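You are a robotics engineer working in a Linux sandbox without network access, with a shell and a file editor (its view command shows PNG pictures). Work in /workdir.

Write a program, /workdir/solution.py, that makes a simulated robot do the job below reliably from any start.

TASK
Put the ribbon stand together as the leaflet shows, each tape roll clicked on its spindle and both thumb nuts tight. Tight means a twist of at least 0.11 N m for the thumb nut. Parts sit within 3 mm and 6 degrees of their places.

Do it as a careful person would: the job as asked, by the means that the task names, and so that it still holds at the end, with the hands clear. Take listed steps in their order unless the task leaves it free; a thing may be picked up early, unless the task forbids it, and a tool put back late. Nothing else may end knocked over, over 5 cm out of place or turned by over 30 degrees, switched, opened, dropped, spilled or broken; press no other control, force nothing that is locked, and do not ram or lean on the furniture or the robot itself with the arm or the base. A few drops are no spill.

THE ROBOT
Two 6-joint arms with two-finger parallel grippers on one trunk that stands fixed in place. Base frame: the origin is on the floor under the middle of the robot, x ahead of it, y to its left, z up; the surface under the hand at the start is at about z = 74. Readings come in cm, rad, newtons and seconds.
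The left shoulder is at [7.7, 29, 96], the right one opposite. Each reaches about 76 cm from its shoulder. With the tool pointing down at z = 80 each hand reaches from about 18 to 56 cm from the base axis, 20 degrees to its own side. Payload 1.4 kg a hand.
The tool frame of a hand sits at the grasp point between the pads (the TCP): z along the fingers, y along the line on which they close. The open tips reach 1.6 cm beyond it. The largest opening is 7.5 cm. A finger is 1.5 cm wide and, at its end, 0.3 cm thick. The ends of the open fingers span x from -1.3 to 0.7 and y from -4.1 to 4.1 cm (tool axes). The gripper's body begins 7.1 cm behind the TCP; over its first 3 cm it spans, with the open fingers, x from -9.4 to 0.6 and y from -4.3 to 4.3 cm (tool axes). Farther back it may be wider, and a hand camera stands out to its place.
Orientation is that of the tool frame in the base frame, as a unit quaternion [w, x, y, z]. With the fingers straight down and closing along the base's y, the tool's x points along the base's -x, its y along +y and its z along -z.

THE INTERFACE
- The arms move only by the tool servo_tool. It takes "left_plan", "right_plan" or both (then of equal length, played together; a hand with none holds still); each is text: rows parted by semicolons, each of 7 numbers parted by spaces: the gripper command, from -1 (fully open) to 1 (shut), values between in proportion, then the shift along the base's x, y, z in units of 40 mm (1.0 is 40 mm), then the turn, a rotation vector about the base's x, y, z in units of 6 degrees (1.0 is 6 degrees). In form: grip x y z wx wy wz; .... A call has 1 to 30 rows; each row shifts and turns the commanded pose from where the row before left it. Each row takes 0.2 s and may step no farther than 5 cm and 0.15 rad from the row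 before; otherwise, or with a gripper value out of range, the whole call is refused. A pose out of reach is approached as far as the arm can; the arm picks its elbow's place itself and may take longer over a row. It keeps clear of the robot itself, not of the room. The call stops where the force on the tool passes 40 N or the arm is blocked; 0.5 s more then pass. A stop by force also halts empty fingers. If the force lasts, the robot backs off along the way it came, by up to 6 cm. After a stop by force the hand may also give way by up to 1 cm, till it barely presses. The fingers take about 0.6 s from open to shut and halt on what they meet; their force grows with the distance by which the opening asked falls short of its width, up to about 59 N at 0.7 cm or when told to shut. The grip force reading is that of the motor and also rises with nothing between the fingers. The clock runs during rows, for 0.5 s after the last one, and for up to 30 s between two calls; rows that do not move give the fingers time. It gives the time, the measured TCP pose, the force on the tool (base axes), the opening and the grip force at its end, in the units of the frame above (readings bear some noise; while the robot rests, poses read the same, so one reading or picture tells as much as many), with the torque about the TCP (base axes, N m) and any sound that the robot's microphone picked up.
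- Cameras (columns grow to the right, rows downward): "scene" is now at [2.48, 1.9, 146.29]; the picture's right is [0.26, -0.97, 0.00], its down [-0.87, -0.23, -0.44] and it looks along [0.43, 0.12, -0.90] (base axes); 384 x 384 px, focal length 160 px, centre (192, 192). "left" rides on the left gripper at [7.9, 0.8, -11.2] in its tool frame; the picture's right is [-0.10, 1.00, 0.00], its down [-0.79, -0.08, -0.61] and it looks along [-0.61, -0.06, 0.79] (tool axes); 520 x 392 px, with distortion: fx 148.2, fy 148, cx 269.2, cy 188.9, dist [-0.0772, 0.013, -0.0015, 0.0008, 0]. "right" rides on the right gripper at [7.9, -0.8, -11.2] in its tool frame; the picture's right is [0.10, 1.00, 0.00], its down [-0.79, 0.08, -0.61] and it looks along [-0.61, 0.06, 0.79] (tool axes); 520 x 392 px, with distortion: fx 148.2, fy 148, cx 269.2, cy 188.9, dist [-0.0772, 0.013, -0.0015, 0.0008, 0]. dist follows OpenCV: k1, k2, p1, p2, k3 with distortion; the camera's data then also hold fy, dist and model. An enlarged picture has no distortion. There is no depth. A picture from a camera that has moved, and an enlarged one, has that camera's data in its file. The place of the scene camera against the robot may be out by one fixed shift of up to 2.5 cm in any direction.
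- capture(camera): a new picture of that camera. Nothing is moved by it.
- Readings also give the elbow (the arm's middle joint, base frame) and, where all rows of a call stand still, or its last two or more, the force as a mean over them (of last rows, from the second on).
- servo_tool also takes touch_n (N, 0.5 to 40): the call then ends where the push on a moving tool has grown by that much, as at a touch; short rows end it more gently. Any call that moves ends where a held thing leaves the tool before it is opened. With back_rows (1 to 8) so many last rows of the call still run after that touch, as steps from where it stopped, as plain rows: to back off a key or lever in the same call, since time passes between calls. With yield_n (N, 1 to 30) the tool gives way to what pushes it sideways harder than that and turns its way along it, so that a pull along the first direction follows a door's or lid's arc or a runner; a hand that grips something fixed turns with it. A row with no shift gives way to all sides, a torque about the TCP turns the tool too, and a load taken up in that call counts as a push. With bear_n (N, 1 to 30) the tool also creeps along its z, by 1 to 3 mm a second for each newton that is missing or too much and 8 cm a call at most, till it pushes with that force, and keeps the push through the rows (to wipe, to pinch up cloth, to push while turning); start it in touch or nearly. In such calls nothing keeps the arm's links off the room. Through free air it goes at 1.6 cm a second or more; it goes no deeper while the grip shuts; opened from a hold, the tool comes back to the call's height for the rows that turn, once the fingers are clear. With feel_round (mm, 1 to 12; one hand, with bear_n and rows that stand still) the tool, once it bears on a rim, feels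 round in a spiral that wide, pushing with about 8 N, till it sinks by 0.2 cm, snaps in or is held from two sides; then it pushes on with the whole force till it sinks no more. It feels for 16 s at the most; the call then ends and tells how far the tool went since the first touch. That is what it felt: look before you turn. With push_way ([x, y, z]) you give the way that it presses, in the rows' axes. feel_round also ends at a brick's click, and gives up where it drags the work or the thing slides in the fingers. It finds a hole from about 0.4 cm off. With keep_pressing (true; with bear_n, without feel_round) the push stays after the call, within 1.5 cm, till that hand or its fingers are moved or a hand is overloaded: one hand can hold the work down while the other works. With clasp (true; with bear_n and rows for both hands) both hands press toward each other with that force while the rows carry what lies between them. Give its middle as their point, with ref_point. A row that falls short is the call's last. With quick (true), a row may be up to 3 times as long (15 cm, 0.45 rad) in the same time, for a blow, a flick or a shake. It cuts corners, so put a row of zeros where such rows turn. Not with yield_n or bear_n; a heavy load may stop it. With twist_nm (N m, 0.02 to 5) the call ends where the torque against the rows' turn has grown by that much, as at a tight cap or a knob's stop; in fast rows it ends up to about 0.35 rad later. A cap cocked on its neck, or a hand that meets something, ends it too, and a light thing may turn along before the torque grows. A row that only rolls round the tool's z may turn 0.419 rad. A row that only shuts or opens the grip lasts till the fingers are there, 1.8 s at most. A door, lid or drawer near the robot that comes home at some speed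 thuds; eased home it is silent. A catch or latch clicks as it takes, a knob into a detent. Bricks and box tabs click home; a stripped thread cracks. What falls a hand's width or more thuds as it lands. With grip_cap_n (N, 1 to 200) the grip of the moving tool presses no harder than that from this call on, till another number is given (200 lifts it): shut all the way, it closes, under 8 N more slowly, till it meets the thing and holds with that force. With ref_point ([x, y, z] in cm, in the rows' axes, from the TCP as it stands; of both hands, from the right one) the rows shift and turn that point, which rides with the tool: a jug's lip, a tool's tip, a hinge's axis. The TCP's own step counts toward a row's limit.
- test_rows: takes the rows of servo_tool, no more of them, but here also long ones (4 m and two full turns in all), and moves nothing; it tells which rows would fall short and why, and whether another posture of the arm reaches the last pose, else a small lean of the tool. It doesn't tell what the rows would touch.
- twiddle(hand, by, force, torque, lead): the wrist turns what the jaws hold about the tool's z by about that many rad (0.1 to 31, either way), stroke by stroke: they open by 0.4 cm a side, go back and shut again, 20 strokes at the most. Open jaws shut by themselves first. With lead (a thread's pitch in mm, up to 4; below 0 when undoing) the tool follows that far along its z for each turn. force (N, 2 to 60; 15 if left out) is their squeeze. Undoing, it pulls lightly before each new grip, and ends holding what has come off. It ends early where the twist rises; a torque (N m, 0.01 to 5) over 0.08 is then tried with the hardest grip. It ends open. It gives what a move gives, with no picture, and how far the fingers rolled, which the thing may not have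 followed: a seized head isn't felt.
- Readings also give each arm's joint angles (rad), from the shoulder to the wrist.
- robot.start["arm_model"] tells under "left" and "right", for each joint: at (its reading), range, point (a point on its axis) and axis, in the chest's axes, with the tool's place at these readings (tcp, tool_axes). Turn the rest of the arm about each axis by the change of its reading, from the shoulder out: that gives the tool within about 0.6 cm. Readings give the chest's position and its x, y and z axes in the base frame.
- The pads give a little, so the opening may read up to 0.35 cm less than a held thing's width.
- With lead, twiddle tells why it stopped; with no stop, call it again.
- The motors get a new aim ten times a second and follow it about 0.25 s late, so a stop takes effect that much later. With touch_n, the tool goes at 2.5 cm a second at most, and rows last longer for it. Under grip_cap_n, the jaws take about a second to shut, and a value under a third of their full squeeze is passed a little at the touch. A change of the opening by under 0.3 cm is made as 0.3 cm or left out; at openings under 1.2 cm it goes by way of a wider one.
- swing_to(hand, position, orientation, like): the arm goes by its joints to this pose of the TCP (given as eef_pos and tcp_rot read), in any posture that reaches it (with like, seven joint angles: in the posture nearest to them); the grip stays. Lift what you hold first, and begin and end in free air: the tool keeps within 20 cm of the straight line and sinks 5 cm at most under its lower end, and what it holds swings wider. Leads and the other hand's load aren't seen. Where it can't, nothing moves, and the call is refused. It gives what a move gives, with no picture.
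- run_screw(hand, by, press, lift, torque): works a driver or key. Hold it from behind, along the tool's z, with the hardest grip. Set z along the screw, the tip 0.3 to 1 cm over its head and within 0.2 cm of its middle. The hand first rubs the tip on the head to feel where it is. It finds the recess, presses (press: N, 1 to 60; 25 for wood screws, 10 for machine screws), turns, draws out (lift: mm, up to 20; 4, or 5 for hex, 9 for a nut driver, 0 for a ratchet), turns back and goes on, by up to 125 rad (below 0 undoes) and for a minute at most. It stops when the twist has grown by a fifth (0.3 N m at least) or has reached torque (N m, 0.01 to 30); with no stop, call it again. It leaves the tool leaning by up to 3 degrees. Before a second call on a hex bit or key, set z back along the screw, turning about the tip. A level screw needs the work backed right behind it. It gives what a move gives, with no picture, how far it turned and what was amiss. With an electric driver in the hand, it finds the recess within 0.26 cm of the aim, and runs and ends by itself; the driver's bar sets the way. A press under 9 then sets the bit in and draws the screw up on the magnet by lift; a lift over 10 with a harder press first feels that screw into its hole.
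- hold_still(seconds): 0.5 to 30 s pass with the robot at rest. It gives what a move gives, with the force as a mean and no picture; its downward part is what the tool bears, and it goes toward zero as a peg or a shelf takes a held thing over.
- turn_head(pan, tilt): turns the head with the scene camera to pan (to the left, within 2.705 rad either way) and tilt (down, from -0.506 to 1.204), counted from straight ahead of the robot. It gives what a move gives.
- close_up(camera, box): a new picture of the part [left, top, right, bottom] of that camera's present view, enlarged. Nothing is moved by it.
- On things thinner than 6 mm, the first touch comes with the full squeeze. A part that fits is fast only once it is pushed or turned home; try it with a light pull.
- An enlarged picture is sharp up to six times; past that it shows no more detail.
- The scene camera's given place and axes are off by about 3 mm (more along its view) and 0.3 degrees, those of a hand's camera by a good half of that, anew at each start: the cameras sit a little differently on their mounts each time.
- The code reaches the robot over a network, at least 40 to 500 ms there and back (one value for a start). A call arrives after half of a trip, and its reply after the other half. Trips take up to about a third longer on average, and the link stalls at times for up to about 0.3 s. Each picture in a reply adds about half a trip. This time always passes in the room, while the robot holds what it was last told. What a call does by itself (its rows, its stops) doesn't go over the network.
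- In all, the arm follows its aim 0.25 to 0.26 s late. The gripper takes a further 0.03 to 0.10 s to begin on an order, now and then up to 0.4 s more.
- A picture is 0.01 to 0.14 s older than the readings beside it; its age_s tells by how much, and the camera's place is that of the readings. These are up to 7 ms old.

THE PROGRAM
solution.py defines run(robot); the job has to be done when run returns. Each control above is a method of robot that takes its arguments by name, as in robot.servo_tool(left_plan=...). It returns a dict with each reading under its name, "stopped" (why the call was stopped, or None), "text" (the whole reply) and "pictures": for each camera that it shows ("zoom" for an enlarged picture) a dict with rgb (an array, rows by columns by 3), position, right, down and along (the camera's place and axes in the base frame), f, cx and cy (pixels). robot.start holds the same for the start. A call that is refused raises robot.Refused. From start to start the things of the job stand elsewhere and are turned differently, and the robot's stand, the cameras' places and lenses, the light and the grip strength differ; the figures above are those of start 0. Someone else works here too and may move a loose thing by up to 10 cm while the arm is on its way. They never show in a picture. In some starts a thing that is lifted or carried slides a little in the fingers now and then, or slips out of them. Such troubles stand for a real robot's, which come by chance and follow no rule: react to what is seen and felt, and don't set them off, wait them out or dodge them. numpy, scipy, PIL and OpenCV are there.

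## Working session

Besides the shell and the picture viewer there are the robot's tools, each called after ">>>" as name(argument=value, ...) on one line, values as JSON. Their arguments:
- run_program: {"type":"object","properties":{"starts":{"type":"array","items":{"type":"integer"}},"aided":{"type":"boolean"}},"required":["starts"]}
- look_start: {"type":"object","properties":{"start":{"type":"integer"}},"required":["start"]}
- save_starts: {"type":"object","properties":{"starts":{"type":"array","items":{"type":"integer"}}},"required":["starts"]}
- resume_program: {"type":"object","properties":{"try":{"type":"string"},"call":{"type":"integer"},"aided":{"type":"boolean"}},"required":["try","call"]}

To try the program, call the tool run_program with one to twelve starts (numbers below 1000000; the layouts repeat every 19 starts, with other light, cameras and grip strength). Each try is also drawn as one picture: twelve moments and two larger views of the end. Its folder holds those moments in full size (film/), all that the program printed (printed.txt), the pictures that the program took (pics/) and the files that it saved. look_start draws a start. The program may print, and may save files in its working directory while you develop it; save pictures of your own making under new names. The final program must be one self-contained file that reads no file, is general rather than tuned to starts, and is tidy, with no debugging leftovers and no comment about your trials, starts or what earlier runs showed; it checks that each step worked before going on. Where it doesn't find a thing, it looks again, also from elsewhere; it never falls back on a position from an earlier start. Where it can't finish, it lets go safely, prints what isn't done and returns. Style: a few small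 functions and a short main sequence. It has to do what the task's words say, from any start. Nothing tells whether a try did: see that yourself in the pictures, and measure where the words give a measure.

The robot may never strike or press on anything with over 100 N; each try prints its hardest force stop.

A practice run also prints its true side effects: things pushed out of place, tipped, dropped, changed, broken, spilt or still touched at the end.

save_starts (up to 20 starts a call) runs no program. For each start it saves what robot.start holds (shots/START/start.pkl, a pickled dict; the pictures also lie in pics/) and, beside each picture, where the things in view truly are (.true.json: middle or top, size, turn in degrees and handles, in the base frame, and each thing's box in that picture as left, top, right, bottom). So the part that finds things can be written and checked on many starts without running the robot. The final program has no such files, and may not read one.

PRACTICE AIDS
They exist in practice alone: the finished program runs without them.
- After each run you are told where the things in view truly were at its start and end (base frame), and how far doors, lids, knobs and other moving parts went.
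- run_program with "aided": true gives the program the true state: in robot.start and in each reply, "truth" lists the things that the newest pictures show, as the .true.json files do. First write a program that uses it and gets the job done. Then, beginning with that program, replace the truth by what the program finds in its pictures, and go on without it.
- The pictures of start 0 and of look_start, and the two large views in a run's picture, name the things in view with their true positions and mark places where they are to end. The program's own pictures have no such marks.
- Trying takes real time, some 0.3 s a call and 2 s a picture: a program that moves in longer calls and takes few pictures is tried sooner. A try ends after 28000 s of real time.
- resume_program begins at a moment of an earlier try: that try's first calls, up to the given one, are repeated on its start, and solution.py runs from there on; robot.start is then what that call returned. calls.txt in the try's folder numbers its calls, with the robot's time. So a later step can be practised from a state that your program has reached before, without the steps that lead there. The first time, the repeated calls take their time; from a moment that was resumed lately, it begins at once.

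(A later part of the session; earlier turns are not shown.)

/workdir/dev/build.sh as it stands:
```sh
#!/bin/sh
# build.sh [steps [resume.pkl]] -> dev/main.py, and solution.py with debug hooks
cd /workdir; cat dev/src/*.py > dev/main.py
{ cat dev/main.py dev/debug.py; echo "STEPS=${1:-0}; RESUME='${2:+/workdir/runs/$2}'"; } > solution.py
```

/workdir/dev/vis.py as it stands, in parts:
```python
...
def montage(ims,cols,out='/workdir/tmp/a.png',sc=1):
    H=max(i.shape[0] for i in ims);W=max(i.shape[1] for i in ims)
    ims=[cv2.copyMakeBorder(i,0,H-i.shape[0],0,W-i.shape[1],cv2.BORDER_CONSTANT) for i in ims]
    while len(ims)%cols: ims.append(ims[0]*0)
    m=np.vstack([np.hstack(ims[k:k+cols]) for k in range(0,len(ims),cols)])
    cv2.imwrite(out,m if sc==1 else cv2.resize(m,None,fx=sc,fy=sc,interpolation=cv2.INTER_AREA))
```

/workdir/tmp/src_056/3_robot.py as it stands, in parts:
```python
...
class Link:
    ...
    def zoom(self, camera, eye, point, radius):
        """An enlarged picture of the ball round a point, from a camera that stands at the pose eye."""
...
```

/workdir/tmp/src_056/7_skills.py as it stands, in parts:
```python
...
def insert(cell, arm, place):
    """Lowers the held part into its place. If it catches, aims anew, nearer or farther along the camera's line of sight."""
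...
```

```bash
cd /workdir && cat dev/src/4_survey.py; grep -n "#DEV" dev/src/* | cut -c1-120
```

```text
# ---------------------------------------------------------------- finding things on the table

CELL = 1 / 3
GRID = np.stack(np.meshgrid(np.arange(10, 90, CELL), np.arange(-55, 65, CELL), TABLE + 2, indexing="ij"), -1)[:, :, 0]
WITHIN_REACH = norm(abs(GRID[..., :2]) - (6, 30), axis=2) < 76
HUES = {"blue": (221, 10), "wood": (30, 8), "yellow": (46, 8), "pink": (336, 12), "purple": (267, 15), "teal": (185, 15),
        "red": (2, 11), "green": (128, 25)}
ANY_ATTITUDE = np.array([turn(Z, yaw) @ turn(Y, pitch) @ turn(X, roll)
                         for yaw in range(0, 360, 15) for pitch in (-20, 0, 20) for roll in range(-180, 180, 15)])
ANY_AXIS = np.array([turn(Z, yaw) @ turn(X, tilt) for tilt in (0, 15, 35, 60, 90, 120, 165, 180)
                     for yaw in np.linspace(0, 360, 1 + int(20 * np.sin(np.radians(tilt))), endpoint=False)])
DISCS = ("roll", "reel", "spindle", "spool", "ring", "nut")


def cells(points):
    return np.clip(np.rint((points[..., :2] - GRID[0, 0, :2]) / CELL), 0, np.array(GRID.shape[:2]) - 1).astype(np.int32)


def covered(points):
    """The cells of the grid that lie among these points, seen from above."""
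    return cv2.fillConvexPoly(np.zeros(GRID.shape[:2], np.uint8), cv2.convexHull(cells(points)[:, ::-1].copy()), 1) > 0


def depth(mask):
    """How far each cell lies inside the mask."""
    return CELL * cv2.distanceTransform(np.uint8(mask), cv2.DIST_L2, 5)


def grown(mask, by):
    return depth(~mask) <= by


def on_table(part, pose, sideways, about):
    """A source of doubt for a part that may have slid and turned where it stands."""
    if part.kind in DISCS and abs(pose[Z, Z]) > 0.9:
        about = 15 if part.kind == "nut" else 0
    return shift(*pose[:3, 3]), (sideways, sideways, 0, 0, 0, about)


class Survey:
    """The table as seen from above, pieced together from the pictures of one camera."""

    def __init__(self, views):
        self.views, self.taken, image = views, np.zeros(GRID.shape[:2], bool), np.zeros(GRID.shape, np.float32)
        for view in views:
            pixels = view.pixels(GRID)
            image = np.where(view.shows(pixels, 1)[..., None], sample(view.rgb, pixels), image)
        near = np.vstack([image[(abs(GRID[..., :2] - (42, 15)) < 24).all(-1) & image.any(-1)], np.float32((255, 255, 255))])
        grey = np.median(near[(np.ptp(near, axis=1) < 0.3 * near.max(1)) & (near.max(1) > 0.7 * np.percentile(near, 85))], 0)
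        self.hue, self.saturation, self.value = cv2.split(cv2.cvtColor(image / grey, cv2.COLOR_RGB2HSV))
        self.bare = (self.saturation < 0.25) & (self.value > 0.55)

    def coloured(self, colour):
        if colour == "black":
            return (self.saturation < 0.4) & (self.value < 0.42) & (self.value > 0)
        hue, tolerance = HUES[colour]
        return (abs((self.hue - hue + 180) % 360 - 180) < tolerance) & (self.saturation > 0.3) & (self.value > 0.25)

    def shadow(self, part, pose):
        """The cells where the part shows if it stands at this pose."""
        eye, points = self.views[0].pose[:3, 3], moved(pose, part.cloud())
        return covered(eye + (points - eye) * (GRID[0, 0, Z] - eye[Z]) / (points[:, Z:] - eye[Z]))

    def claim(self, part):
        self.taken |= grown(self.shadow(part, part.pose), 0.5)

    def matches(self, part, mask, attitudes):
        """For each attitude of the part, where its outline best matches the mask, and how well."""
        middle = GRID[len(GRID) // 2, GRID.shape[1] // 2] * (1, 1, 0)
        for attitude in attitudes:
            points = moved(attitude, part.cloud())
            reach = int((abs(points[:, :2]).max() + 2.5) / CELL)
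            window = tuple(slice(centre - reach, centre + reach + 1) for centre in cells(middle))
            apart = depth(~covered(points + middle)[window])
            inside, round_it = (np.float32(zone / zone.sum()) for zone in (apart == 0, (apart > 0.9) & (apart < 2.2)))
            score = cv2.filter2D(np.float32(mask), -1, inside - round_it) + \
                cv2.filter2D(np.float32(self.bare | self.taken) - 1, -1, 0.5 * round_it)
            yield score.max(), shift(*GRID.reshape(-1, 3)[score.argmax(), :2]) @ attitude

    def check(self, part, pose, slack=0.15):
        """Fits the part near this pose. Gives its pose and the share of its edges that were found."""
        spread = doubt(pose, (self.views[0].pose, (slack,) * 3 + (0.1,) * 3), on_table(part, pose, 0.7, 8))
        measured, share = fit(self.views[1:] or self.views, part, pose, spread)
        return levelled(pose, measured), share

    def find(self, part, attitudes, slack=0.15):
        """Looks for the part by its colour and checks it by its edges. Gives its pose or None."""
        mask, found = self.coloured(part.colour) & ~self.taken, [(1.1, None)]
        for _ in range(3):
            matches = ranked(self.matches(part, mask, attitudes))[:4]
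            for score, pose in matches:
                pose, share = self.check(part, pose, slack)
                found.append((share + score if score > 0.15 else 0, pose))
            if best(found)[0] > 1.3:
                break
            mask &= ~grown(self.shadow(part, matches[0][1]), 1)
        self.quality = np.round([q for q, _ in found[1:]], 2), round(float(score), 2)  #DEV
        return best(found)[1]

    def foreign(self):
        """The cells that show coloured things or printed paper which are no part of the job."""
        others = ~grown(self.taken, 1) & (GRID[..., X] > 21)
        printed = grown((cv2.morphologyEx(self.value, cv2.MORPH_GRADIENT, np.ones((3, 3))) > 0.4) & others, 2.5) & (self.value > 1.2)
        odd = (printed | (self.saturation > 0.33) & (self.value > 0.4) & ~self.coloured("wood")) & others
        return grown(depth(grown(odd, 2)) > 4.5, 2.5)

    def strangers(self):
        """Points on the foreign things, which are taken to rise steeply from their outlines."""
        odd = self.foreign()
        return np.dstack([GRID[..., :2], TABLE + np.minimum(2 + 2 * depth(odd), 28)])[::2, ::2][odd[::2, ::2]]

    def table_top(self):
        """The cells where a thing can be put down once the parts are out of the way."""
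        top = depth(grown(depth(self.bare | self.taken) > 0.7, 1.2)) > 2.2
        return top & ~grown(self.foreign(), 1.5)


class Glimpse:
    """What a survey shows of a lost part: the patches of its colour that the known parts don't explain."""

    def __init__(self, survey, part, cell):
        self.survey, self.part, self.explained = survey, part, np.zeros_like(survey.taken)
        self.solids = [solid for other in cell.on_table() if other.found for solid in other.solids(other.pose)]
        self.eye = survey.views[0].pose[:3, 3]
        for other in cell.known():
            if other.colour == part.colour:
                self.explained |= grown(survey.shadow(other, other.pose), 0.4)
        for prism, place in survey.views[0].blinds:
            hidden = prism.hides(moved(inv(place), self.eye[None])[0], moved(inv(place), GRID.reshape(-1, 3)))
            self.explained |= grown(hidden.reshape(self.explained.shape), 0.4)
        count, labels = cv2.connectedComponents(np.uint8(grown(depth(survey.coloured(part.colour) & ~self.explained) > 0.4, 0.8)))
        patches, table = [depth(labels == k) > 0.4 for k in range(1, count)], grown(cell.table, 3) & WITHIN_REACH
        self.patches = [covered(GRID[patch]) for patch in patches
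                        if 1.5 < patch.sum() * CELL ** 2 < 8 * part.size() ** 2 and table[patch].any()]

    def nearest(self, point):
        """The patches, from the one that is nearest to where this point shows."""
        return sorted(self.patches, key=lambda patch: norm(self.behind(patch, point[Z]) - point))

    def behind(self, patch, height):
        """The point at this height that shows in the middle of the patch."""
        ray = GRID[patch].mean(0) - self.eye
        return self.eye + ray * (height - self.eye[Z]) / ray[Z]

    def overlap(self, pose, patches):
        shadow = self.survey.shadow(self.part, pose)
        return max([np.count_nonzero(shadow & patch) / np.count_nonzero(shadow & ~self.explained | patch) for patch in patches] + [0])

    def weigh(self, pose, slack):
        """Fits the part near this pose. Gives how well its edges and its outline then match, and the pose."""
        part, view = self.part, self.survey.views[-1]
        for scale in (slack, 0.4):
            middle = shift(*part.middle(pose))
            sight = middle @ screw(np.r_[0, 0, 0, Rotation.align_vectors(middle[:3, 3] - self.eye, (0, 0, 1))[0].as_rotvec(degrees=True)])
            pose, share = fit([view], part, pose, doubt(pose, (sight, scale * np.array([0.6, 0.6, 1.2, 9, 9, 9]))), self.solids)
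        sunk = max(TABLE - 0.5 - moved(pose, CLOUDS[part.kind])[:, Z].min(), 0)
        bore_shows = part.kind == "nut" and pose[:3, Z] @ (pose[:3, 3] - self.eye) > 0  # all edges of its top also fit its underside
        return share + self.overlap(pose, self.patches) - 0.3 * sunk + 0.15 * bore_shows, pose

    def guesses(self, patch):
        """The weighed poses, in any attitude, in which the part explains this patch best."""
        part, poses = self.part, []
        attitudes = ANY_AXIS[(ANY_AXIS[:, Z, Z] > -0.1) | (part.kind in ("reel", "nut"))] if part.kind in DISCS else ANY_ATTITUDE
        for attitude in attitudes @ shift(*-part.middle(np.eye(4))):
            heights = np.array([0, 2, 4, 6, 8]) + TABLE - moved(attitude, CLOUDS[part.kind])[:, Z].min()
            tries = [shift(*self.behind(patch, height)) @ attitude for height in heights]
            poses.append(best((self.overlap(pose, [patch]), pose) for pose in tries))
        return ranked(self.weigh(pose, 1) for _, pose in ranked(poses)[:50])[:5]
dev/src/4_survey.py:99:        self.quality = np.round([q for q, _ in found[1:]], 2), round(float(score), 2)  #DEV
dev/src/5_plan.py:189:    cell.note = here.max(), there.max(), ratings.max(), None if spot is None else second[worth.arg
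dev/src/6_cell.py:123:    cell.note = errors  #DEV
dev/src/6_cell.py:172:    recognised(glimpses, part, fits)  #DEV
dev/src/7_skills.py:256:    log("pressed", arm.lead(), arm.reading("force"))  #DEV
dev/src/7_skills.py:346:    cell.note = min(site[0] for site in sites)  #DEV
dev/src/7_skills.py:364:    log("base down", arm.lead(), arm.reading("force"), between(arm.pose(), tools[1]))  #DEV
dev/src/8_main.py:85:            log("FAILED", failure, "" if isinstance(failure, Failed) else "CRASH " + _tb.format_exc
```

View /workdir/runs/053_start540/film.png

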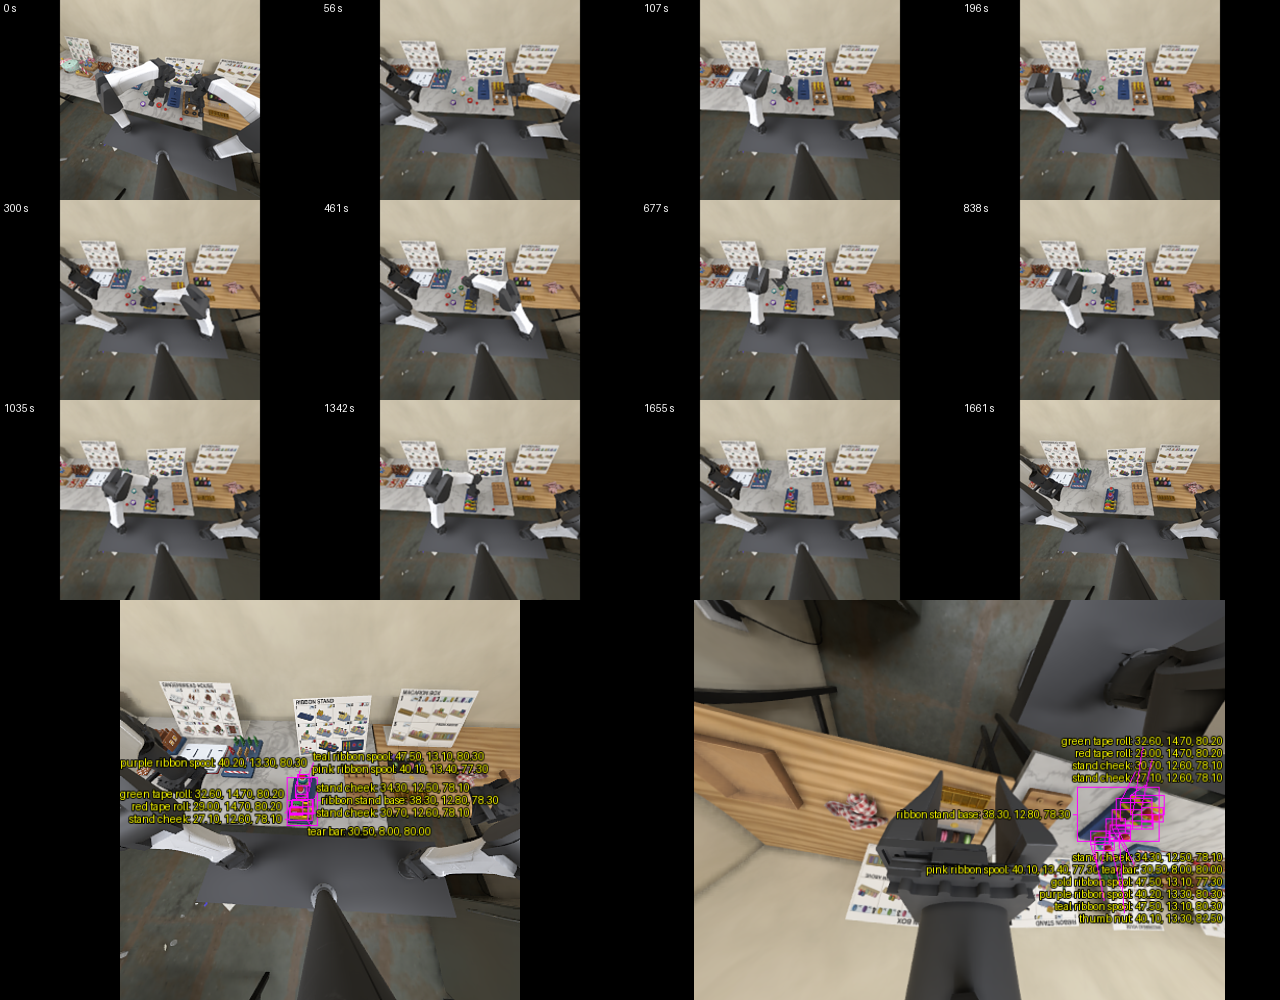

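```bash
cd /workdir && ls runs/053_start540/pics | grep png | head -12 | tr '\n' ' '; ls runs/053_start540/pics | wc -l; python3 - <<'E'
import glob,cv2,json,numpy as np,sys
sys.path.insert(0,'dev'); from vis import montage
ims=[]
for s in (529,531,533,535,538,540):
    fs=sorted(glob.glob(f'runs/053_start{s}/pics/*zoom.png'))[:6]
    ims.append(cv2.imread(fs[4]))
montage(ims,3,sc=1.1)
E
```

```text
000_left.png 000_right.png 000_scene.png 005_scene.png 006_zoom.png 007_zoom.png 008_zoom.png 009_zoom.png 010_zoom.png 011_zoom.png 014_zoom.png 019_zoom.png 480
```

View /workdir/tmp/a.png

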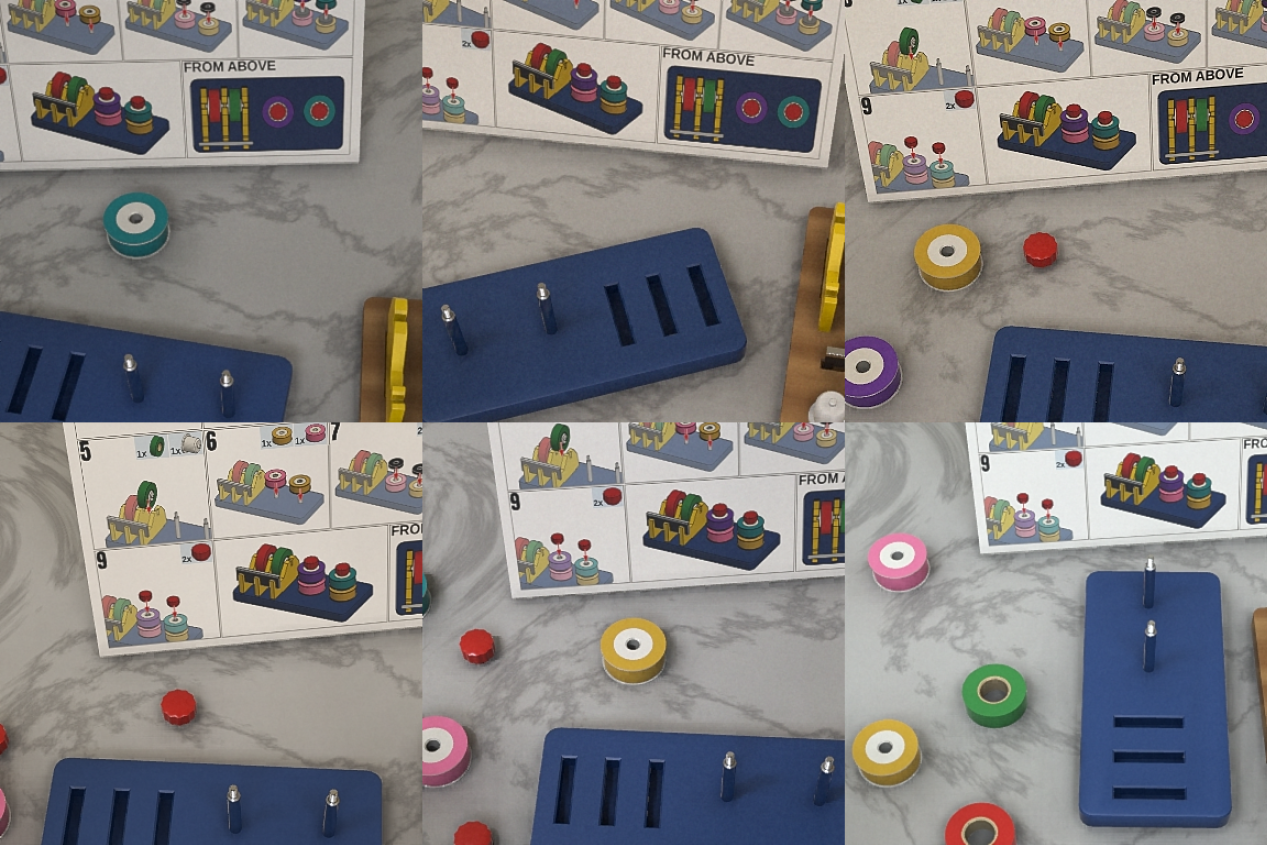

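```bash
cd /workdir && cat > dev/final.sh <<'E'
#!/bin/sh
# final.sh -> clean solution.py (no debug)
cd /workdir; cat dev/src/*.py > dev/main.py; grep -v '#DEV' dev/main.py > solution.py; python3 -m py_compile solution.py
E
sh dev/build.sh
```

```text
(no output)
```

>>> run_program(starts=[541,542,543,544,545,546,547,548,549,550,551,552], aided=false)

```text
start 541: the program ran to its end; ended at 1258 s after 1075 calls; force stops 0; side effects: none; picture: runs/057_start541/film.png
truly, at the start (base frame, cm): ribbon stand base middle [45.5, 6.0, 78.3], turned -90.0 degrees; stand cheek middle [48.3, -12.4, 77.7], turned -90.0 degrees; stand cheek middle [48.3, -16.6, 77.7], turned -90.0 degrees; stand cheek middle [48.3, -20.8, 77.7], turned -90.0 degrees; tear bar middle [39.7, -17.6, 76.5], turned -90.0 degrees; tape spindle middle [34.9, -13.6, 77.0], turned -90.0 degrees; tape spindle middle [34.9, -21.1, 77.0], turned -90.0 degrees; pink ribbon spool middle [60.2, 30.2, 75.1], turned -136.0 degrees; gold ribbon spool middle [25.3, 33.5, 75.1], turned -57.0 degrees; purple ribbon spool middle [34.4, 36.0, 75.1], turned -96.0 degrees; teal ribbon spool middle [50.7, 25.6, 75.1], turned -83.0 degrees; spacer ring middle [28.9, -13.6, 77.0], turned -90.0 degrees; spacer ring middle [28.9, -21.1, 77.0], turned -90.0 degrees; red tape roll middle [31.2, 11.1, 74.9], turned -102.0 degrees; green tape roll middle [25.8, 0.5, 74.9], turned -144.0 degrees; thumb nut middle [55.3, 0.5, 74.9], turned 88.0 degrees
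truly, at the end (base frame, cm): ribbon stand base middle [36.0, 6.0, 78.3], turned -91.0 degrees; stand cheek middle [35.7, 17.2, 78.1], turned -90.0 degrees; stand cheek middle [35.6, 13.6, 78.1], turned -90.0 degrees; stand cheek middle [35.6, 10.0, 78.1], turned -90.0 degrees; tear bar middle [31.0, 13.6, 80.0], turned -90.0 degrees; tape spindle middle [37.9, 15.3, 80.2], turned 180.0 degrees; tape spindle middle [37.8, 11.9, 80.2], turned 180.0 degrees; pink ribbon spool middle [36.5, 4.3, 77.3], turned 90.0 degrees; gold ribbon spool middle [36.4, -3.2, 77.3], turned 107.0 degrees; purple ribbon spool middle [36.4, 4.3, 80.3], turned 178.0 degrees; teal ribbon spool middle [36.3, -3.1, 80.3], turned -143.0 degrees; spacer ring middle [36.5, 4.2, 78.8], turned -164.0 degrees; spacer ring middle [36.4, -3.3, 78.8], turned -105.0 degrees; red tape roll middle [37.9, 15.3, 80.2], turned 180.0 degrees; green tape roll middle [37.8, 11.9, 80.2], turned 180.0 degrees; thumb nut middle [36.4, -3.2, 82.5], turned 105.0 degrees
The ribbon stand is put together.

start 542: the program ran to its end; ended at 1175 s after 1074 calls; force stops 0; side effects: none; picture: runs/057_start542/film.png
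truly, at the start (base frame, cm): ribbon stand base middle [50.5, 1.0, 78.3], turned -90.0 degrees; stand cheek middle [56.5, -17.9, 77.7], turned -92.0 degrees; stand cheek middle [56.4, -22.1, 77.7], turned -92.0 degrees; stand cheek middle [56.3, -26.3, 77.7], turned -92.0 degrees; tear bar middle [47.8, -22.9, 76.5], turned -92.0 degrees; tape spindle middle [43.1, -18.7, 77.0], turned -92.0 degrees; tape spindle middle [42.9, -26.2, 77.0], turned -92.0 degrees; pink ribbon spool middle [57.9, 20.5, 75.1], turned -101.0 degrees; gold ribbon spool middle [38.3, 19.1, 75.1], turned -168.0 degrees; purple ribbon spool middle [42.3, 29.4, 75.1], turned -162.0 degrees; teal ribbon spool middle [53.7, 29.9, 75.1], turned 73.0 degrees; spacer ring middle [37.1, -18.6, 77.0], turned -92.0 degrees; spacer ring middle [36.9, -26.1, 77.0], turned -92.0 degrees; red tape roll middle [31.6, 0.4, 74.9], turned -1.0 degrees; green tape roll middle [32.6, -9.4, 74.9], turned -85.0 degrees; thumb nut middle [61.0, 10.8, 74.9], turned -114.0 degrees
truly, at the end (base frame, cm): ribbon stand base middle [37.0, 15.9, 78.3], turned -56.0 degrees; stand cheek middle [30.4, 25.0, 78.1], turned -56.0 degrees; stand cheek middle [32.4, 22.0, 78.1], turned -57.0 degrees; stand cheek middle [34.4, 19.0, 78.1], turned -57.0 degrees; tear bar middle [28.5, 19.5, 80.0], turned -56.0 degrees; tape spindle middle [33.2, 24.7, 80.2], turned -146.0 degrees; tape spindle middle [35.2, 21.8, 80.2], turned -146.0 degrees; pink ribbon spool middle [38.5, 14.7, 77.3], turned 158.0 degrees; gold ribbon spool middle [42.5, 8.6, 77.3], turned -176.0 degrees; purple ribbon spool middle [38.4, 14.8, 80.3], turned 139.0 degrees; teal ribbon spool middle [42.5, 8.6, 80.3], turned -114.0 degrees; spacer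 ring middle [38.4, 14.8, 78.8], turned -41.0 degrees; spacer ring middle [42.6, 8.6, 78.8], turned -10.0 degrees; red tape roll middle [33.2, 24.7, 80.2], turned -147.0 degrees; green tape roll middle [35.2, 21.8, 80.2], turned -146.0 degrees; thumb nut middle [42.5, 8.6, 82.5], turned 167.0 degrees
The ribbon stand is put together.

start 543: the program ran to its end; ended at 1130 s after 1051 calls; force stops 0; side effects: none; picture: runs/057_start543/film.png
truly, at the start (base frame, cm): ribbon stand base middle [44.3, 5.0, 78.3], turned -91.0 degrees; stand cheek middle [46.5, -13.9, 77.7], turned -93.0 degrees; stand cheek middle [46.3, -18.1, 77.7], turned -93.0 degrees; stand cheek middle [46.1, -22.3, 77.7], turned -93.0 degrees; tear bar middle [37.7, -18.6, 76.5], turned -93.0 degrees; tape spindle middle [33.1, -14.4, 77.0], turned -93.0 degrees; tape spindle middle [32.7, -21.9, 77.0], turned -93.0 degrees; pink ribbon spool middle [63.4, 35.7, 75.1], turned 66.0 degrees; gold ribbon spool middle [46.9, 25.7, 75.1], turned -165.0 degrees; purple ribbon spool middle [29.3, 15.9, 75.1], turned 158.0 degrees; teal ribbon spool middle [58.0, 3.3, 75.1], turned -55.0 degrees; spacer ring middle [27.1, -14.1, 77.0], turned -93.0 degrees; spacer ring middle [26.7, -21.6, 77.0], turned -93.0 degrees; red tape roll middle [34.6, 25.3, 74.9], turned 0.0 degrees; green tape roll middle [27.8, 0.7, 74.9], turned 172.0 degrees; thumb nut middle [26.1, 25.6, 74.9], turned -100.0 degrees
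truly, at the end (base frame, cm): ribbon stand base middle [39.9, 7.8, 78.3], turned -92.0 degrees; stand cheek middle [39.8, 19.0, 78.1], turned -92.0 degrees; stand cheek middle [39.7, 15.4, 78.1], turned -92.0 degrees; stand cheek middle [39.6, 11.8, 78.1], turned -92.0 degrees; tear bar middle [35.1, 15.6, 80.0], turned -92.0 degrees; tape spindle middle [41.9, 17.0, 80.2], turned 178.0 degrees; tape spindle middle [41.8, 13.4, 80.2], turned 178.0 degrees; pink ribbon spool middle [40.4, 6.0, 77.3], turned -15.0 degrees; gold ribbon spool middle [40.1, -1.5, 77.3], turned 40.0 degrees; purple ribbon spool middle [40.4, 5.9, 80.3], turned 153.0 degrees; teal ribbon spool middle [40.1, -1.4, 80.3], turned -136.0 degrees; spacer ring middle [40.4, 5.9, 78.8], turned 27.0 degrees; spacer ring middle [40.1, -1.4, 78.8], turned 73.0 degrees; red tape roll middle [41.9, 17.0, 80.2], turned 178.0 degrees; green tape roll middle [41.8, 13.4, 80.2], turned -2.0 degrees; thumb nut middle [40.1, -1.4, 82.5], turned -107.0 degrees
The ribbon stand is put together.

start 544: the program ran to its end; ended at 1259 s after 1076 calls; force stops 0; side effects: none; picture: runs/057_start544/film.png
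truly, at the start (base frame, cm): ribbon stand base middle [46.5, 14.5, 78.3], turned -91.0 degrees; stand cheek middle [48.0, -4.9, 77.7], turned -88.0 degrees; stand cheek middle [48.1, -9.1, 77.7], turned -88.0 degrees; stand cheek middle [48.3, -13.3, 77.7], turned -88.0 degrees; tear bar middle [39.6, -10.4, 76.5], turned -88.0 degrees; tape spindle middle [34.6, -6.6, 77.0], turned -88.0 degrees; tape spindle middle [34.9, -14.1, 77.0], turned -88.0 degrees; pink ribbon spool middle [48.8, 34.5, 75.1], turned 158.0 degrees; gold ribbon spool middle [60.2, 12.4, 75.1], turned -154.0 degrees; purple ribbon spool middle [44.7, 47.8, 75.1], turned -57.0 degrees; teal ribbon spool middle [34.1, 8.6, 75.1], turned 4.0 degrees; spacer ring middle [28.6, -6.9, 77.0], turned -88.0 degrees; spacer ring middle [29.0, -14.4, 77.0], turned -88.0 degrees; red tape roll middle [24.8, 12.0, 74.9], turned -23.0 degrees; green tape roll middle [26.2, 22.7, 74.9], turned 35.0 degrees; thumb nut middle [60.6, 19.7, 74.9], turned -61.0 degrees
truly, at the end (base frame, cm): ribbon stand base middle [36.7, 13.8, 78.3], turned -92.0 degrees; stand cheek middle [36.7, 25.0, 78.1], turned -92.0 degrees; stand cheek middle [36.6, 21.4, 78.1], turned -92.0 degrees; stand cheek middle [36.5, 17.8, 78.1], turned -92.0 degrees; tear bar middle [32.0, 21.5, 80.0], turned -92.0 degrees; tape spindle middle [38.8, 23.0, 80.2], turned -2.0 degrees; tape spindle middle [38.8, 19.4, 80.2], turned 178.0 degrees; pink ribbon spool middle [37.2, 12.0, 77.3], turned 64.0 degrees; gold ribbon spool middle [36.8, 4.6, 77.3], turned -99.0 degrees; purple ribbon spool middle [37.1, 12.0, 80.3], turned -148.0 degrees; teal ribbon spool middle [36.9, 4.6, 80.3], turned -91.0 degrees; spacer ring middle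 [37.2, 12.0, 78.8], turned -121.0 degrees; spacer ring middle [36.8, 4.6, 78.8], turned 72.0 degrees; red tape roll middle [38.8, 23.0, 80.2], turned -2.0 degrees; green tape roll middle [38.8, 19.4, 80.2], turned -2.0 degrees; thumb nut middle [37.1, 12.0, 82.5], turned -151.0 degrees
Setback: the fingers don't get down to the green roll.
The ribbon stand is put together.

start 545: the program ran to its end; ended at 1220 s after 1057 calls; force stops 0; side effects: none; picture: runs/057_start545/film.png
truly, at the start (base frame, cm): ribbon stand base middle [40.5, 1.0, 78.3], turned -90.0 degrees; stand cheek middle [44.5, -16.9, 77.7], turned -88.0 degrees; stand cheek middle [44.6, -21.1, 77.7], turned -88.0 degrees; stand cheek middle [44.7, -25.3, 77.7], turned -88.0 degrees; tear bar middle [36.0, -22.4, 76.5], turned -88.0 degrees; tape spindle middle [31.1, -18.5, 77.0], turned -88.0 degrees; tape spindle middle [31.3, -26.0, 77.0], turned -88.0 degrees; pink ribbon spool middle [57.1, 28.5, 75.1], turned 40.0 degrees; gold ribbon spool middle [44.7, 22.4, 75.1], turned 150.0 degrees; purple ribbon spool middle [36.1, 24.3, 75.1], turned 3.0 degrees; teal ribbon spool middle [53.3, -2.8, 75.1], turned 83.0 degrees; spacer ring middle [25.1, -18.6, 77.0], turned -88.0 degrees; spacer ring middle [25.3, -26.1, 77.0], turned -88.0 degrees; red tape roll middle [23.3, 24.1, 74.9], turned -55.0 degrees; green tape roll middle [22.6, -4.6, 74.9], turned 1.0 degrees; thumb nut middle [21.3, 14.7, 74.9], turned -35.0 degrees
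truly, at the end (base frame, cm): ribbon stand base middle [38.0, 5.2, 78.3], turned -79.0 degrees; stand cheek middle [35.5, 16.2, 78.1], turned -80.0 degrees; stand cheek middle [36.2, 12.6, 78.1], turned -80.0 degrees; stand cheek middle [36.9, 9.1, 78.1], turned -80.0 degrees; tear bar middle [31.7, 11.8, 80.0], turned 101.0 degrees; tape spindle middle [38.1, 14.7, 80.2], turned -169.0 degrees; tape spindle middle [38.8, 11.2, 80.2], turned -169.0 degrees; pink ribbon spool middle [38.8, 3.5, 77.3], turned -146.0 degrees; gold ribbon spool middle [40.3, -3.8, 77.3], turned 26.0 degrees; purple ribbon spool middle [38.8, 3.6, 80.3], turned -77.0 degrees; teal ribbon spool middle [40.2, -3.8, 80.3], turned 4.0 degrees; spacer ring middle [38.8, 3.5, 78.8], turned -154.0 degrees; spacer ring middle [40.3, -3.8, 78.8], turned 27.0 degrees; red tape roll middle [38.1, 14.7, 80.2], turned 11.0 degrees; green tape roll middle [38.8, 11.2, 80.2], turned 11.0 degrees; thumb nut middle [40.2, -3.7, 82.5], turned 71.0 degrees
Setback: the green roll is not where it was.
The ribbon stand is put together.

start 546: the program ran to its end; ended at 1273 s after 1085 calls; force stops 0; side effects: none; picture: runs/057_start546/film.png
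truly, at the start (base frame, cm): ribbon stand base middle [44.4, 0.7, 78.3], turned -86.0 degrees; stand cheek middle [46.8, -19.2, 77.7], turned -91.0 degrees; stand cheek middle [46.7, -23.4, 77.7], turned -91.0 degrees; stand cheek middle [46.6, -27.6, 77.7], turned -91.0 degrees; tear bar middle [38.1, -24.3, 76.5], turned -91.0 degrees; tape spindle middle [33.4, -20.2, 77.0], turned -91.0 degrees; tape spindle middle [33.2, -27.7, 77.0], turned -91.0 degrees; pink ribbon spool middle [66.7, 28.1, 75.1], turned -92.0 degrees; gold ribbon spool middle [28.6, 6.3, 75.1], turned 148.0 degrees; purple ribbon spool middle [50.7, 30.0, 75.1], turned 124.0 degrees; teal ribbon spool middle [57.0, 20.7, 75.1], turned 79.0 degrees; spacer ring middle [27.4, -20.1, 77.0], turned -91.0 degrees; spacer ring middle [27.2, -27.6, 77.0], turned -91.0 degrees; red tape roll middle [28.2, 17.8, 74.9], turned 41.0 degrees; green tape roll middle [59.3, -11.5, 74.9], turned 179.0 degrees; thumb nut middle [57.7, 9.3, 74.9], turned 113.0 degrees
truly, at the end (base frame, cm): ribbon stand base middle [39.8, 3.5, 78.3], turned -86.0 degrees; stand cheek middle [38.6, 14.6, 78.1], turned -86.0 degrees; stand cheek middle [38.9, 11.0, 78.1], turned -86.0 degrees; stand cheek middle [39.1, 7.4, 78.1], turned -86.0 degrees; tear bar middle [34.3, 10.7, 80.0], turned 94.0 degrees; tape spindle middle [41.0, 12.9, 80.2], turned -176.0 degrees; tape spindle middle [41.2, 9.3, 80.2], turned -176.0 degrees; pink ribbon spool middle [40.4, 1.7, 77.3], turned -41.0 degrees; gold ribbon spool middle [40.9, -5.7, 77.3], turned 79.0 degrees; purple ribbon spool middle [40.4, 1.7, 80.3], turned 41.0 degrees; teal ribbon spool middle [40.9, -5.7, 80.3], turned -137.0 degrees; spacer ring middle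 [40.3, 1.7, 78.8], turned -160.0 degrees; spacer ring middle [40.9, -5.7, 78.8], turned -85.0 degrees; red tape roll middle [41.0, 12.9, 80.2], turned -176.0 degrees; green tape roll middle [41.2, 9.3, 80.2], turned -176.0 degrees; thumb nut middle [40.4, 1.7, 82.5], turned 124.0 degrees
The ribbon stand is put together.

start 547: the program ran to its end; ended at 1509 s after 1051 calls; force stops 0; side effects: none; picture: runs/057_start547/film.png
truly, at the start (base frame, cm): ribbon stand base middle [44.6, 4.0, 78.3], turned -88.0 degrees; stand cheek middle [47.2, -14.4, 77.7], turned -86.0 degrees; stand cheek middle [47.4, -18.6, 77.7], turned -86.0 degrees; stand cheek middle [47.7, -22.8, 77.7], turned -86.0 degrees; tear bar middle [38.9, -20.2, 76.5], turned -86.0 degrees; tape spindle middle [33.9, -16.5, 77.0], turned -86.0 degrees; tape spindle middle [34.3, -24.0, 77.0], turned -86.0 degrees; pink ribbon spool middle [40.2, 37.6, 75.1], turned 119.0 degrees; gold ribbon spool middle [61.2, 36.0, 75.1], turned 127.0 degrees; purple ribbon spool middle [26.5, 29.7, 75.1], turned 146.0 degrees; teal ribbon spool middle [27.0, 19.3, 75.1], turned -142.0 degrees; spacer ring middle [27.9, -16.8, 77.0], turned -86.0 degrees; spacer ring middle [28.3, -24.3, 77.0], turned -86.0 degrees; red tape roll middle [57.6, 14.4, 74.9], turned 75.0 degrees; green tape roll middle [31.0, 8.4, 74.9], turned 136.0 degrees; thumb nut middle [64.1, 26.9, 74.9], turned -97.0 degrees
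truly, at the end (base frame, cm): ribbon stand base middle [37.2, 3.4, 78.3], turned -94.0 degrees; stand cheek middle [37.5, 14.6, 78.1], turned -94.0 degrees; stand cheek middle [37.3, 11.0, 78.1], turned -94.0 degrees; stand cheek middle [37.1, 7.4, 78.1], turned -94.0 degrees; tear bar middle [32.7, 11.3, 80.0], turned -94.0 degrees; tape spindle middle [39.6, 12.6, 80.2], turned 177.0 degrees; tape spindle middle [39.4, 9.0, 80.2], turned 177.0 degrees; pink ribbon spool middle [37.6, 1.5, 77.3], turned 26.0 degrees; gold ribbon spool middle [37.2, -5.9, 77.3], turned 165.0 degrees; purple ribbon spool middle [37.6, 1.6, 80.3], turned 101.0 degrees; teal ribbon spool middle [37.2, -5.9, 80.3], turned 4.0 degrees; spacer ring middle [37.7, 1.6, 78.8], turned -152.0 degrees; spacer ring middle [37.2, -5.9, 78.8], turned -123.0 degrees; red tape roll middle [39.6, 12.6, 80.2], turned -3.0 degrees; green tape roll middle [39.4, 9.0, 80.2], turned -3.0 degrees; thumb nut middle [37.2, -5.8, 82.5], turned -138.0 degrees
Setback: the green roll has been moved.
The ribbon stand is put together.

start 548: the program ran to its end; ended at 1397 s after 1144 calls; force stops 0; side effects: none; picture: runs/057_start548/film.png
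truly, at the start (base frame, cm): ribbon stand base middle [38.9, 13.8, 78.3], turned -98.0 degrees; stand cheek middle [42.7, -8.5, 77.7], turned -91.0 degrees; stand cheek middle [42.6, -12.6, 77.7], turned -91.0 degrees; stand cheek middle [42.5, -16.8, 77.7], turned -91.0 degrees; tear bar middle [34.0, -13.5, 76.5], turned -91.0 degrees; tape spindle middle [29.2, -9.4, 77.0], turned -91.0 degrees; tape spindle middle [29.1, -16.9, 77.0], turned -91.0 degrees; pink ribbon spool middle [36.0, 43.5, 75.1], turned -84.0 degrees; gold ribbon spool middle [55.1, 37.8, 75.1], turned -146.0 degrees; purple ribbon spool middle [37.4, 33.6, 75.1], turned 154.0 degrees; teal ribbon spool middle [56.9, 14.1, 75.1], turned -77.0 degrees; spacer ring middle [23.2, -9.2, 77.0], turned -91.0 degrees; spacer ring middle [23.1, -16.7, 77.0], turned -91.0 degrees; red tape roll middle [22.6, 15.6, 74.9], turned 159.0 degrees; green tape roll middle [21.9, 5.2, 74.9], turned -147.0 degrees; thumb nut middle [25.7, 23.7, 74.9], turned -64.0 degrees
truly, at the end (base frame, cm): ribbon stand base middle [38.9, 13.8, 78.3], turned -98.0 degrees; stand cheek middle [40.0, 24.9, 78.1], turned -98.0 degrees; stand cheek middle [39.5, 21.3, 78.1], turned -98.0 degrees; stand cheek middle [39.0, 17.8, 78.1], turned -98.0 degrees; tear bar middle [34.9, 22.0, 80.0], turned -98.0 degrees; tape spindle middle [42.0, 22.7, 80.2], turned -8.0 degrees; tape spindle middle [41.4, 19.2, 80.2], turned 172.0 degrees; pink ribbon spool middle [39.1, 12.0, 77.3], turned -124.0 degrees; gold ribbon spool middle [38.2, 4.6, 77.3], turned -52.0 degrees; purple ribbon spool middle [39.1, 11.9, 80.3], turned 57.0 degrees; teal ribbon spool middle [38.2, 4.7, 80.3], turned -175.0 degrees; spacer ring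 middle [39.1, 11.9, 78.8], turned 112.0 degrees; spacer ring middle [38.2, 4.6, 78.8], turned 68.0 degrees; red tape roll middle [42.0, 22.7, 80.2], turned 172.0 degrees; green tape roll middle [41.4, 19.2, 80.2], turned 172.0 degrees; thumb nut middle [39.1, 11.9, 82.5], turned -156.0 degrees
Setback: no hand can get at the nut 2.
Setback: the nut 2 is not where it was.
Setback: the nut 2 is not where it was.
Setback: the nut 2 is not where it was.
The ribbon stand is put together.

start 549: the program ran to its end; ended at 1245 s after 1086 calls; force stops 0; side effects: none; picture: runs/057_start549/film.png
truly, at the start (base frame, cm): ribbon stand base middle [50.5, 1.0, 78.3], turned -90.0 degrees; stand cheek middle [48.4, -20.9, 77.7], turned -93.0 degrees; stand cheek middle [48.2, -25.1, 77.7], turned -93.0 degrees; stand cheek middle [47.9, -29.3, 77.7], turned -93.0 degrees; tear bar middle [39.5, -25.6, 76.5], turned -93.0 degrees; tape spindle middle [34.9, -21.4, 77.0], turned -93.0 degrees; tape spindle middle [34.5, -28.8, 77.0], turned -93.0 degrees; pink ribbon spool middle [38.7, 21.7, 75.1], turned -65.0 degrees; gold ribbon spool middle [48.3, 32.3, 75.1], turned -154.0 degrees; purple ribbon spool middle [62.3, 27.6, 75.1], turned -145.0 degrees; teal ribbon spool middle [65.4, 1.0, 75.1], turned -44.0 degrees; spacer ring middle [29.0, -21.0, 77.0], turned -93.0 degrees; spacer ring middle [28.5, -28.5, 77.0], turned -93.0 degrees; red tape roll middle [29.4, 0.3, 74.9], turned 20.0 degrees; green tape roll middle [38.3, -8.1, 74.9], turned 12.0 degrees; thumb nut middle [30.3, 8.8, 74.9], turned 142.0 degrees
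truly, at the end (base frame, cm): ribbon stand base middle [40.5, -1.8, 78.3], turned -96.0 degrees; stand cheek middle [41.3, 9.4, 78.1], turned -96.0 degrees; stand cheek middle [40.9, 5.8, 78.1], turned -96.0 degrees; stand cheek middle [40.6, 2.2, 78.1], turned -96.0 degrees; tear bar middle [36.4, 6.3, 80.0], turned 84.0 degrees; tape spindle middle [43.3, 7.2, 80.2], turned 174.0 degrees; tape spindle middle [43.0, 3.8, 80.2], turned 174.0 degrees; pink ribbon spool middle [40.8, -3.7, 77.3], turned -163.0 degrees; gold ribbon spool middle [40.1, -11.0, 77.3], turned 152.0 degrees; purple ribbon spool middle [40.9, -3.7, 80.3], turned 151.0 degrees; teal ribbon spool middle [40.1, -10.9, 80.3], turned -36.0 degrees; spacer ring middle [40.8, -3.7, 78.8], turned -141.0 degrees; spacer ring middle [40.1, -10.9, 78.8], turned 9.0 degrees; red tape roll middle [43.3, 7.2, 80.2], turned 174.0 degrees; green tape roll middle [43.0, 3.8, 80.2], turned 174.0 degrees; thumb nut middle [40.0, -11.0, 82.5], turned 55.0 degrees
The ribbon stand is put together.

start 550: the program ran to its end; ended at 1186 s after 1076 calls; force stops 0; side effects: none; picture: runs/057_start550/film.png
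truly, at the start (base frame, cm): ribbon stand base middle [47.9, 11.6, 78.3], turned 109.0 degrees; stand cheek middle [53.6, -9.9, 77.7], turned -96.0 degrees; stand cheek middle [53.1, -14.1, 77.7], turned -96.0 degrees; stand cheek middle [52.7, -18.2, 77.7], turned -96.0 degrees; tear bar middle [44.5, -14.1, 76.5], turned -96.0 degrees; tape spindle middle [40.2, -9.6, 77.0], turned -96.0 degrees; tape spindle middle [39.3, -17.0, 77.0], turned -96.0 degrees; pink ribbon spool middle [53.0, 43.1, 75.1], turned -73.0 degrees; gold ribbon spool middle [44.5, 33.8, 75.1], turned -60.0 degrees; purple ribbon spool middle [31.9, 33.2, 75.1], turned 145.0 degrees; teal ribbon spool middle [58.6, 31.8, 75.1], turned 173.0 degrees; spacer ring middle [34.2, -8.9, 77.0], turned -96.0 degrees; spacer ring middle [33.3, -16.3, 77.0], turned -96.0 degrees; red tape roll middle [26.4, 12.6, 74.9], turned -16.0 degrees; green tape roll middle [29.9, 1.1, 74.9], turned -91.0 degrees; thumb nut middle [33.8, 16.1, 74.9], turned -172.0 degrees
truly, at the end (base frame, cm): ribbon stand base middle [42.9, 11.2, 78.3], turned 59.0 degrees; stand cheek middle [37.5, 1.4, 78.1], turned 59.0 degrees; stand cheek middle [39.4, 4.5, 78.1], turned 59.0 degrees; stand cheek middle [41.2, 7.6, 78.1], turned 59.0 degrees; tear bar middle [43.3, 2.1, 80.0], turned -121.0 degrees; tape spindle middle [36.6, 4.1, 80.2], turned -31.0 degrees; tape spindle middle [38.4, 7.1, 80.2], turned -31.0 degrees; pink ribbon spool middle [43.5, 13.0, 77.3], turned 44.0 degrees; gold ribbon spool middle [47.4, 19.3, 77.3], turned 58.0 degrees; purple ribbon spool middle [43.5, 12.9, 80.3], turned -158.0 degrees; teal ribbon spool middle [47.3, 19.2, 80.3], turned -128.0 degrees; spacer ring middle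 [43.5, 13.0, 78.8], turned 119.0 degrees; spacer ring middle [47.3, 19.3, 78.8], turned -106.0 degrees; red tape roll middle [36.6, 4.1, 80.2], turned -31.0 degrees; green tape roll middle [38.4, 7.1, 80.2], turned -31.0 degrees; thumb nut middle [47.3, 19.3, 82.5], turned 14.0 degrees
The ribbon stand is put together.

start 551: the program ran to its end; ended at 1236 s after 1038 calls; force stops 0; side effects: none; picture: runs/057_start551/film.png
truly, at the start (base frame, cm): ribbon stand base middle [43.7, 15.2, 78.3], turned 15.0 degrees; stand cheek middle [49.6, -10.5, 77.7], turned -90.0 degrees; stand cheek middle [49.5, -14.7, 77.7], turned -90.0 degrees; stand cheek middle [49.5, -18.9, 77.7], turned -90.0 degrees; tear bar middle [40.9, -15.7, 76.5], turned -90.0 degrees; tape spindle middle [36.2, -11.7, 77.0], turned -90.0 degrees; tape spindle middle [36.1, -19.2, 77.0], turned -90.0 degrees; pink ribbon spool middle [35.5, 44.8, 75.1], turned 28.0 degrees; gold ribbon spool middle [26.4, 33.9, 75.1], turned -58.0 degrees; purple ribbon spool middle [54.9, 37.1, 75.1], turned 141.0 degrees; teal ribbon spool middle [42.3, 32.5, 75.1], turned 143.0 degrees; spacer ring middle [30.2, -11.6, 77.0], turned -90.0 degrees; spacer ring middle [30.1, -19.1, 77.0], turned -90.0 degrees; red tape roll middle [23.2, 19.1, 74.9], turned -91.0 degrees; green tape roll middle [20.7, -3.2, 74.9], turned -67.0 degrees; thumb nut middle [30.8, 0.9, 74.9], turned -21.0 degrees
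truly, at the end (base frame, cm): ribbon stand base middle [41.0, 15.0, 78.3], turned 25.0 degrees; stand cheek middle [31.1, 9.8, 78.1], turned 26.0 degrees; stand cheek middle [34.3, 11.4, 78.1], turned 26.0 degrees; stand cheek middle [37.6, 12.9, 78.1], turned 25.0 degrees; tear bar middle [36.3, 7.2, 80.0], turned -155.0 degrees; tape spindle middle [31.9, 12.6, 80.2], turned -64.0 degrees; tape spindle middle [35.1, 14.2, 80.2], turned -65.0 degrees; pink ribbon spool middle [42.4, 16.2, 77.3], turned -50.0 degrees; gold ribbon spool middle [49.2, 19.4, 77.3], turned -108.0 degrees; purple ribbon spool middle [42.4, 16.2, 80.3], turned 16.0 degrees; teal ribbon spool middle [49.1, 19.4, 80.3], turned 168.0 degrees; spacer ring middle [42.5, 16.3, 78.8], turned -64.0 degrees; spacer ring middle [49.2, 19.4, 78.8], turned 26.0 degrees; red tape roll middle [31.9, 12.6, 80.2], turned -64.0 degrees; green tape roll middle [35.1, 14.2, 80.2], turned -65.0 degrees; thumb nut middle [49.1, 19.4, 82.5], turned 25.0 degrees
The ribbon stand is put together.

start 552: the program ran to its end; ended at 1187 s after 992 calls; force stops 0; side effects: none; picture: runs/057_start552/film.png
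truly, at the start (base frame, cm): ribbon stand base middle [39.5, -0.5, 78.3], turned -92.0 degrees; stand cheek middle [49.0, -20.7, 77.7], turned -94.0 degrees; stand cheek middle [48.7, -24.8, 77.7], turned -94.0 degrees; stand cheek middle [48.3, -29.0, 77.7], turned -94.0 degrees; tear bar middle [40.0, -25.2, 76.5], turned -94.0 degrees; tape spindle middle [35.5, -20.8, 77.0], turned -94.0 degrees; tape spindle middle [35.0, -28.3, 77.0], turned -94.0 degrees; pink ribbon spool middle [24.7, 20.1, 75.1], turned -43.0 degrees; gold ribbon spool middle [53.8, 17.6, 75.1], turned -79.0 degrees; purple ribbon spool middle [41.9, 23.0, 75.1], turned -143.0 degrees; teal ribbon spool middle [41.4, 32.5, 75.1], turned 16.0 degrees; spacer ring middle [29.5, -20.4, 77.0], turned -94.0 degrees; spacer ring middle [29.0, -27.9, 77.0], turned -94.0 degrees; red tape roll middle [26.9, 8.4, 74.9], turned -87.0 degrees; green tape roll middle [26.4, -8.9, 74.9], turned -110.0 degrees; thumb nut middle [55.1, 9.7, 74.9], turned 99.0 degrees
truly, at the end (base frame, cm): ribbon stand base middle [39.5, -0.6, 78.3], turned -92.0 degrees; stand cheek middle [39.6, 10.7, 78.1], turned -92.0 degrees; stand cheek middle [39.5, 7.0, 78.1], turned -92.0 degrees; stand cheek middle [39.3, 3.5, 78.1], turned -92.0 degrees; tear bar middle [34.9, 7.2, 80.0], turned 88.0 degrees; tape spindle middle [41.8, 8.6, 80.2], turned 178.0 degrees; tape spindle middle [41.6, 5.1, 80.2], turned 178.0 degrees; pink ribbon spool middle [39.9, -2.4, 77.3], turned 135.0 degrees; gold ribbon spool middle [39.7, -9.8, 77.3], turned -53.0 degrees; purple ribbon spool middle [40.0, -2.4, 80.3], turned -126.0 degrees; teal ribbon spool middle [39.7, -9.7, 80.3], turned 13.0 degrees; spacer ring middle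 [40.0, -2.4, 78.8], turned -123.0 degrees; spacer ring middle [39.7, -9.8, 78.8], turned -137.0 degrees; red tape roll middle [41.8, 8.6, 80.2], turned 178.0 degrees; green tape roll middle [41.6, 5.1, 80.2], turned 178.0 degrees; thumb nut middle [40.0, -2.4, 82.5], turned 147.0 degrees
The ribbon stand is put together.
```

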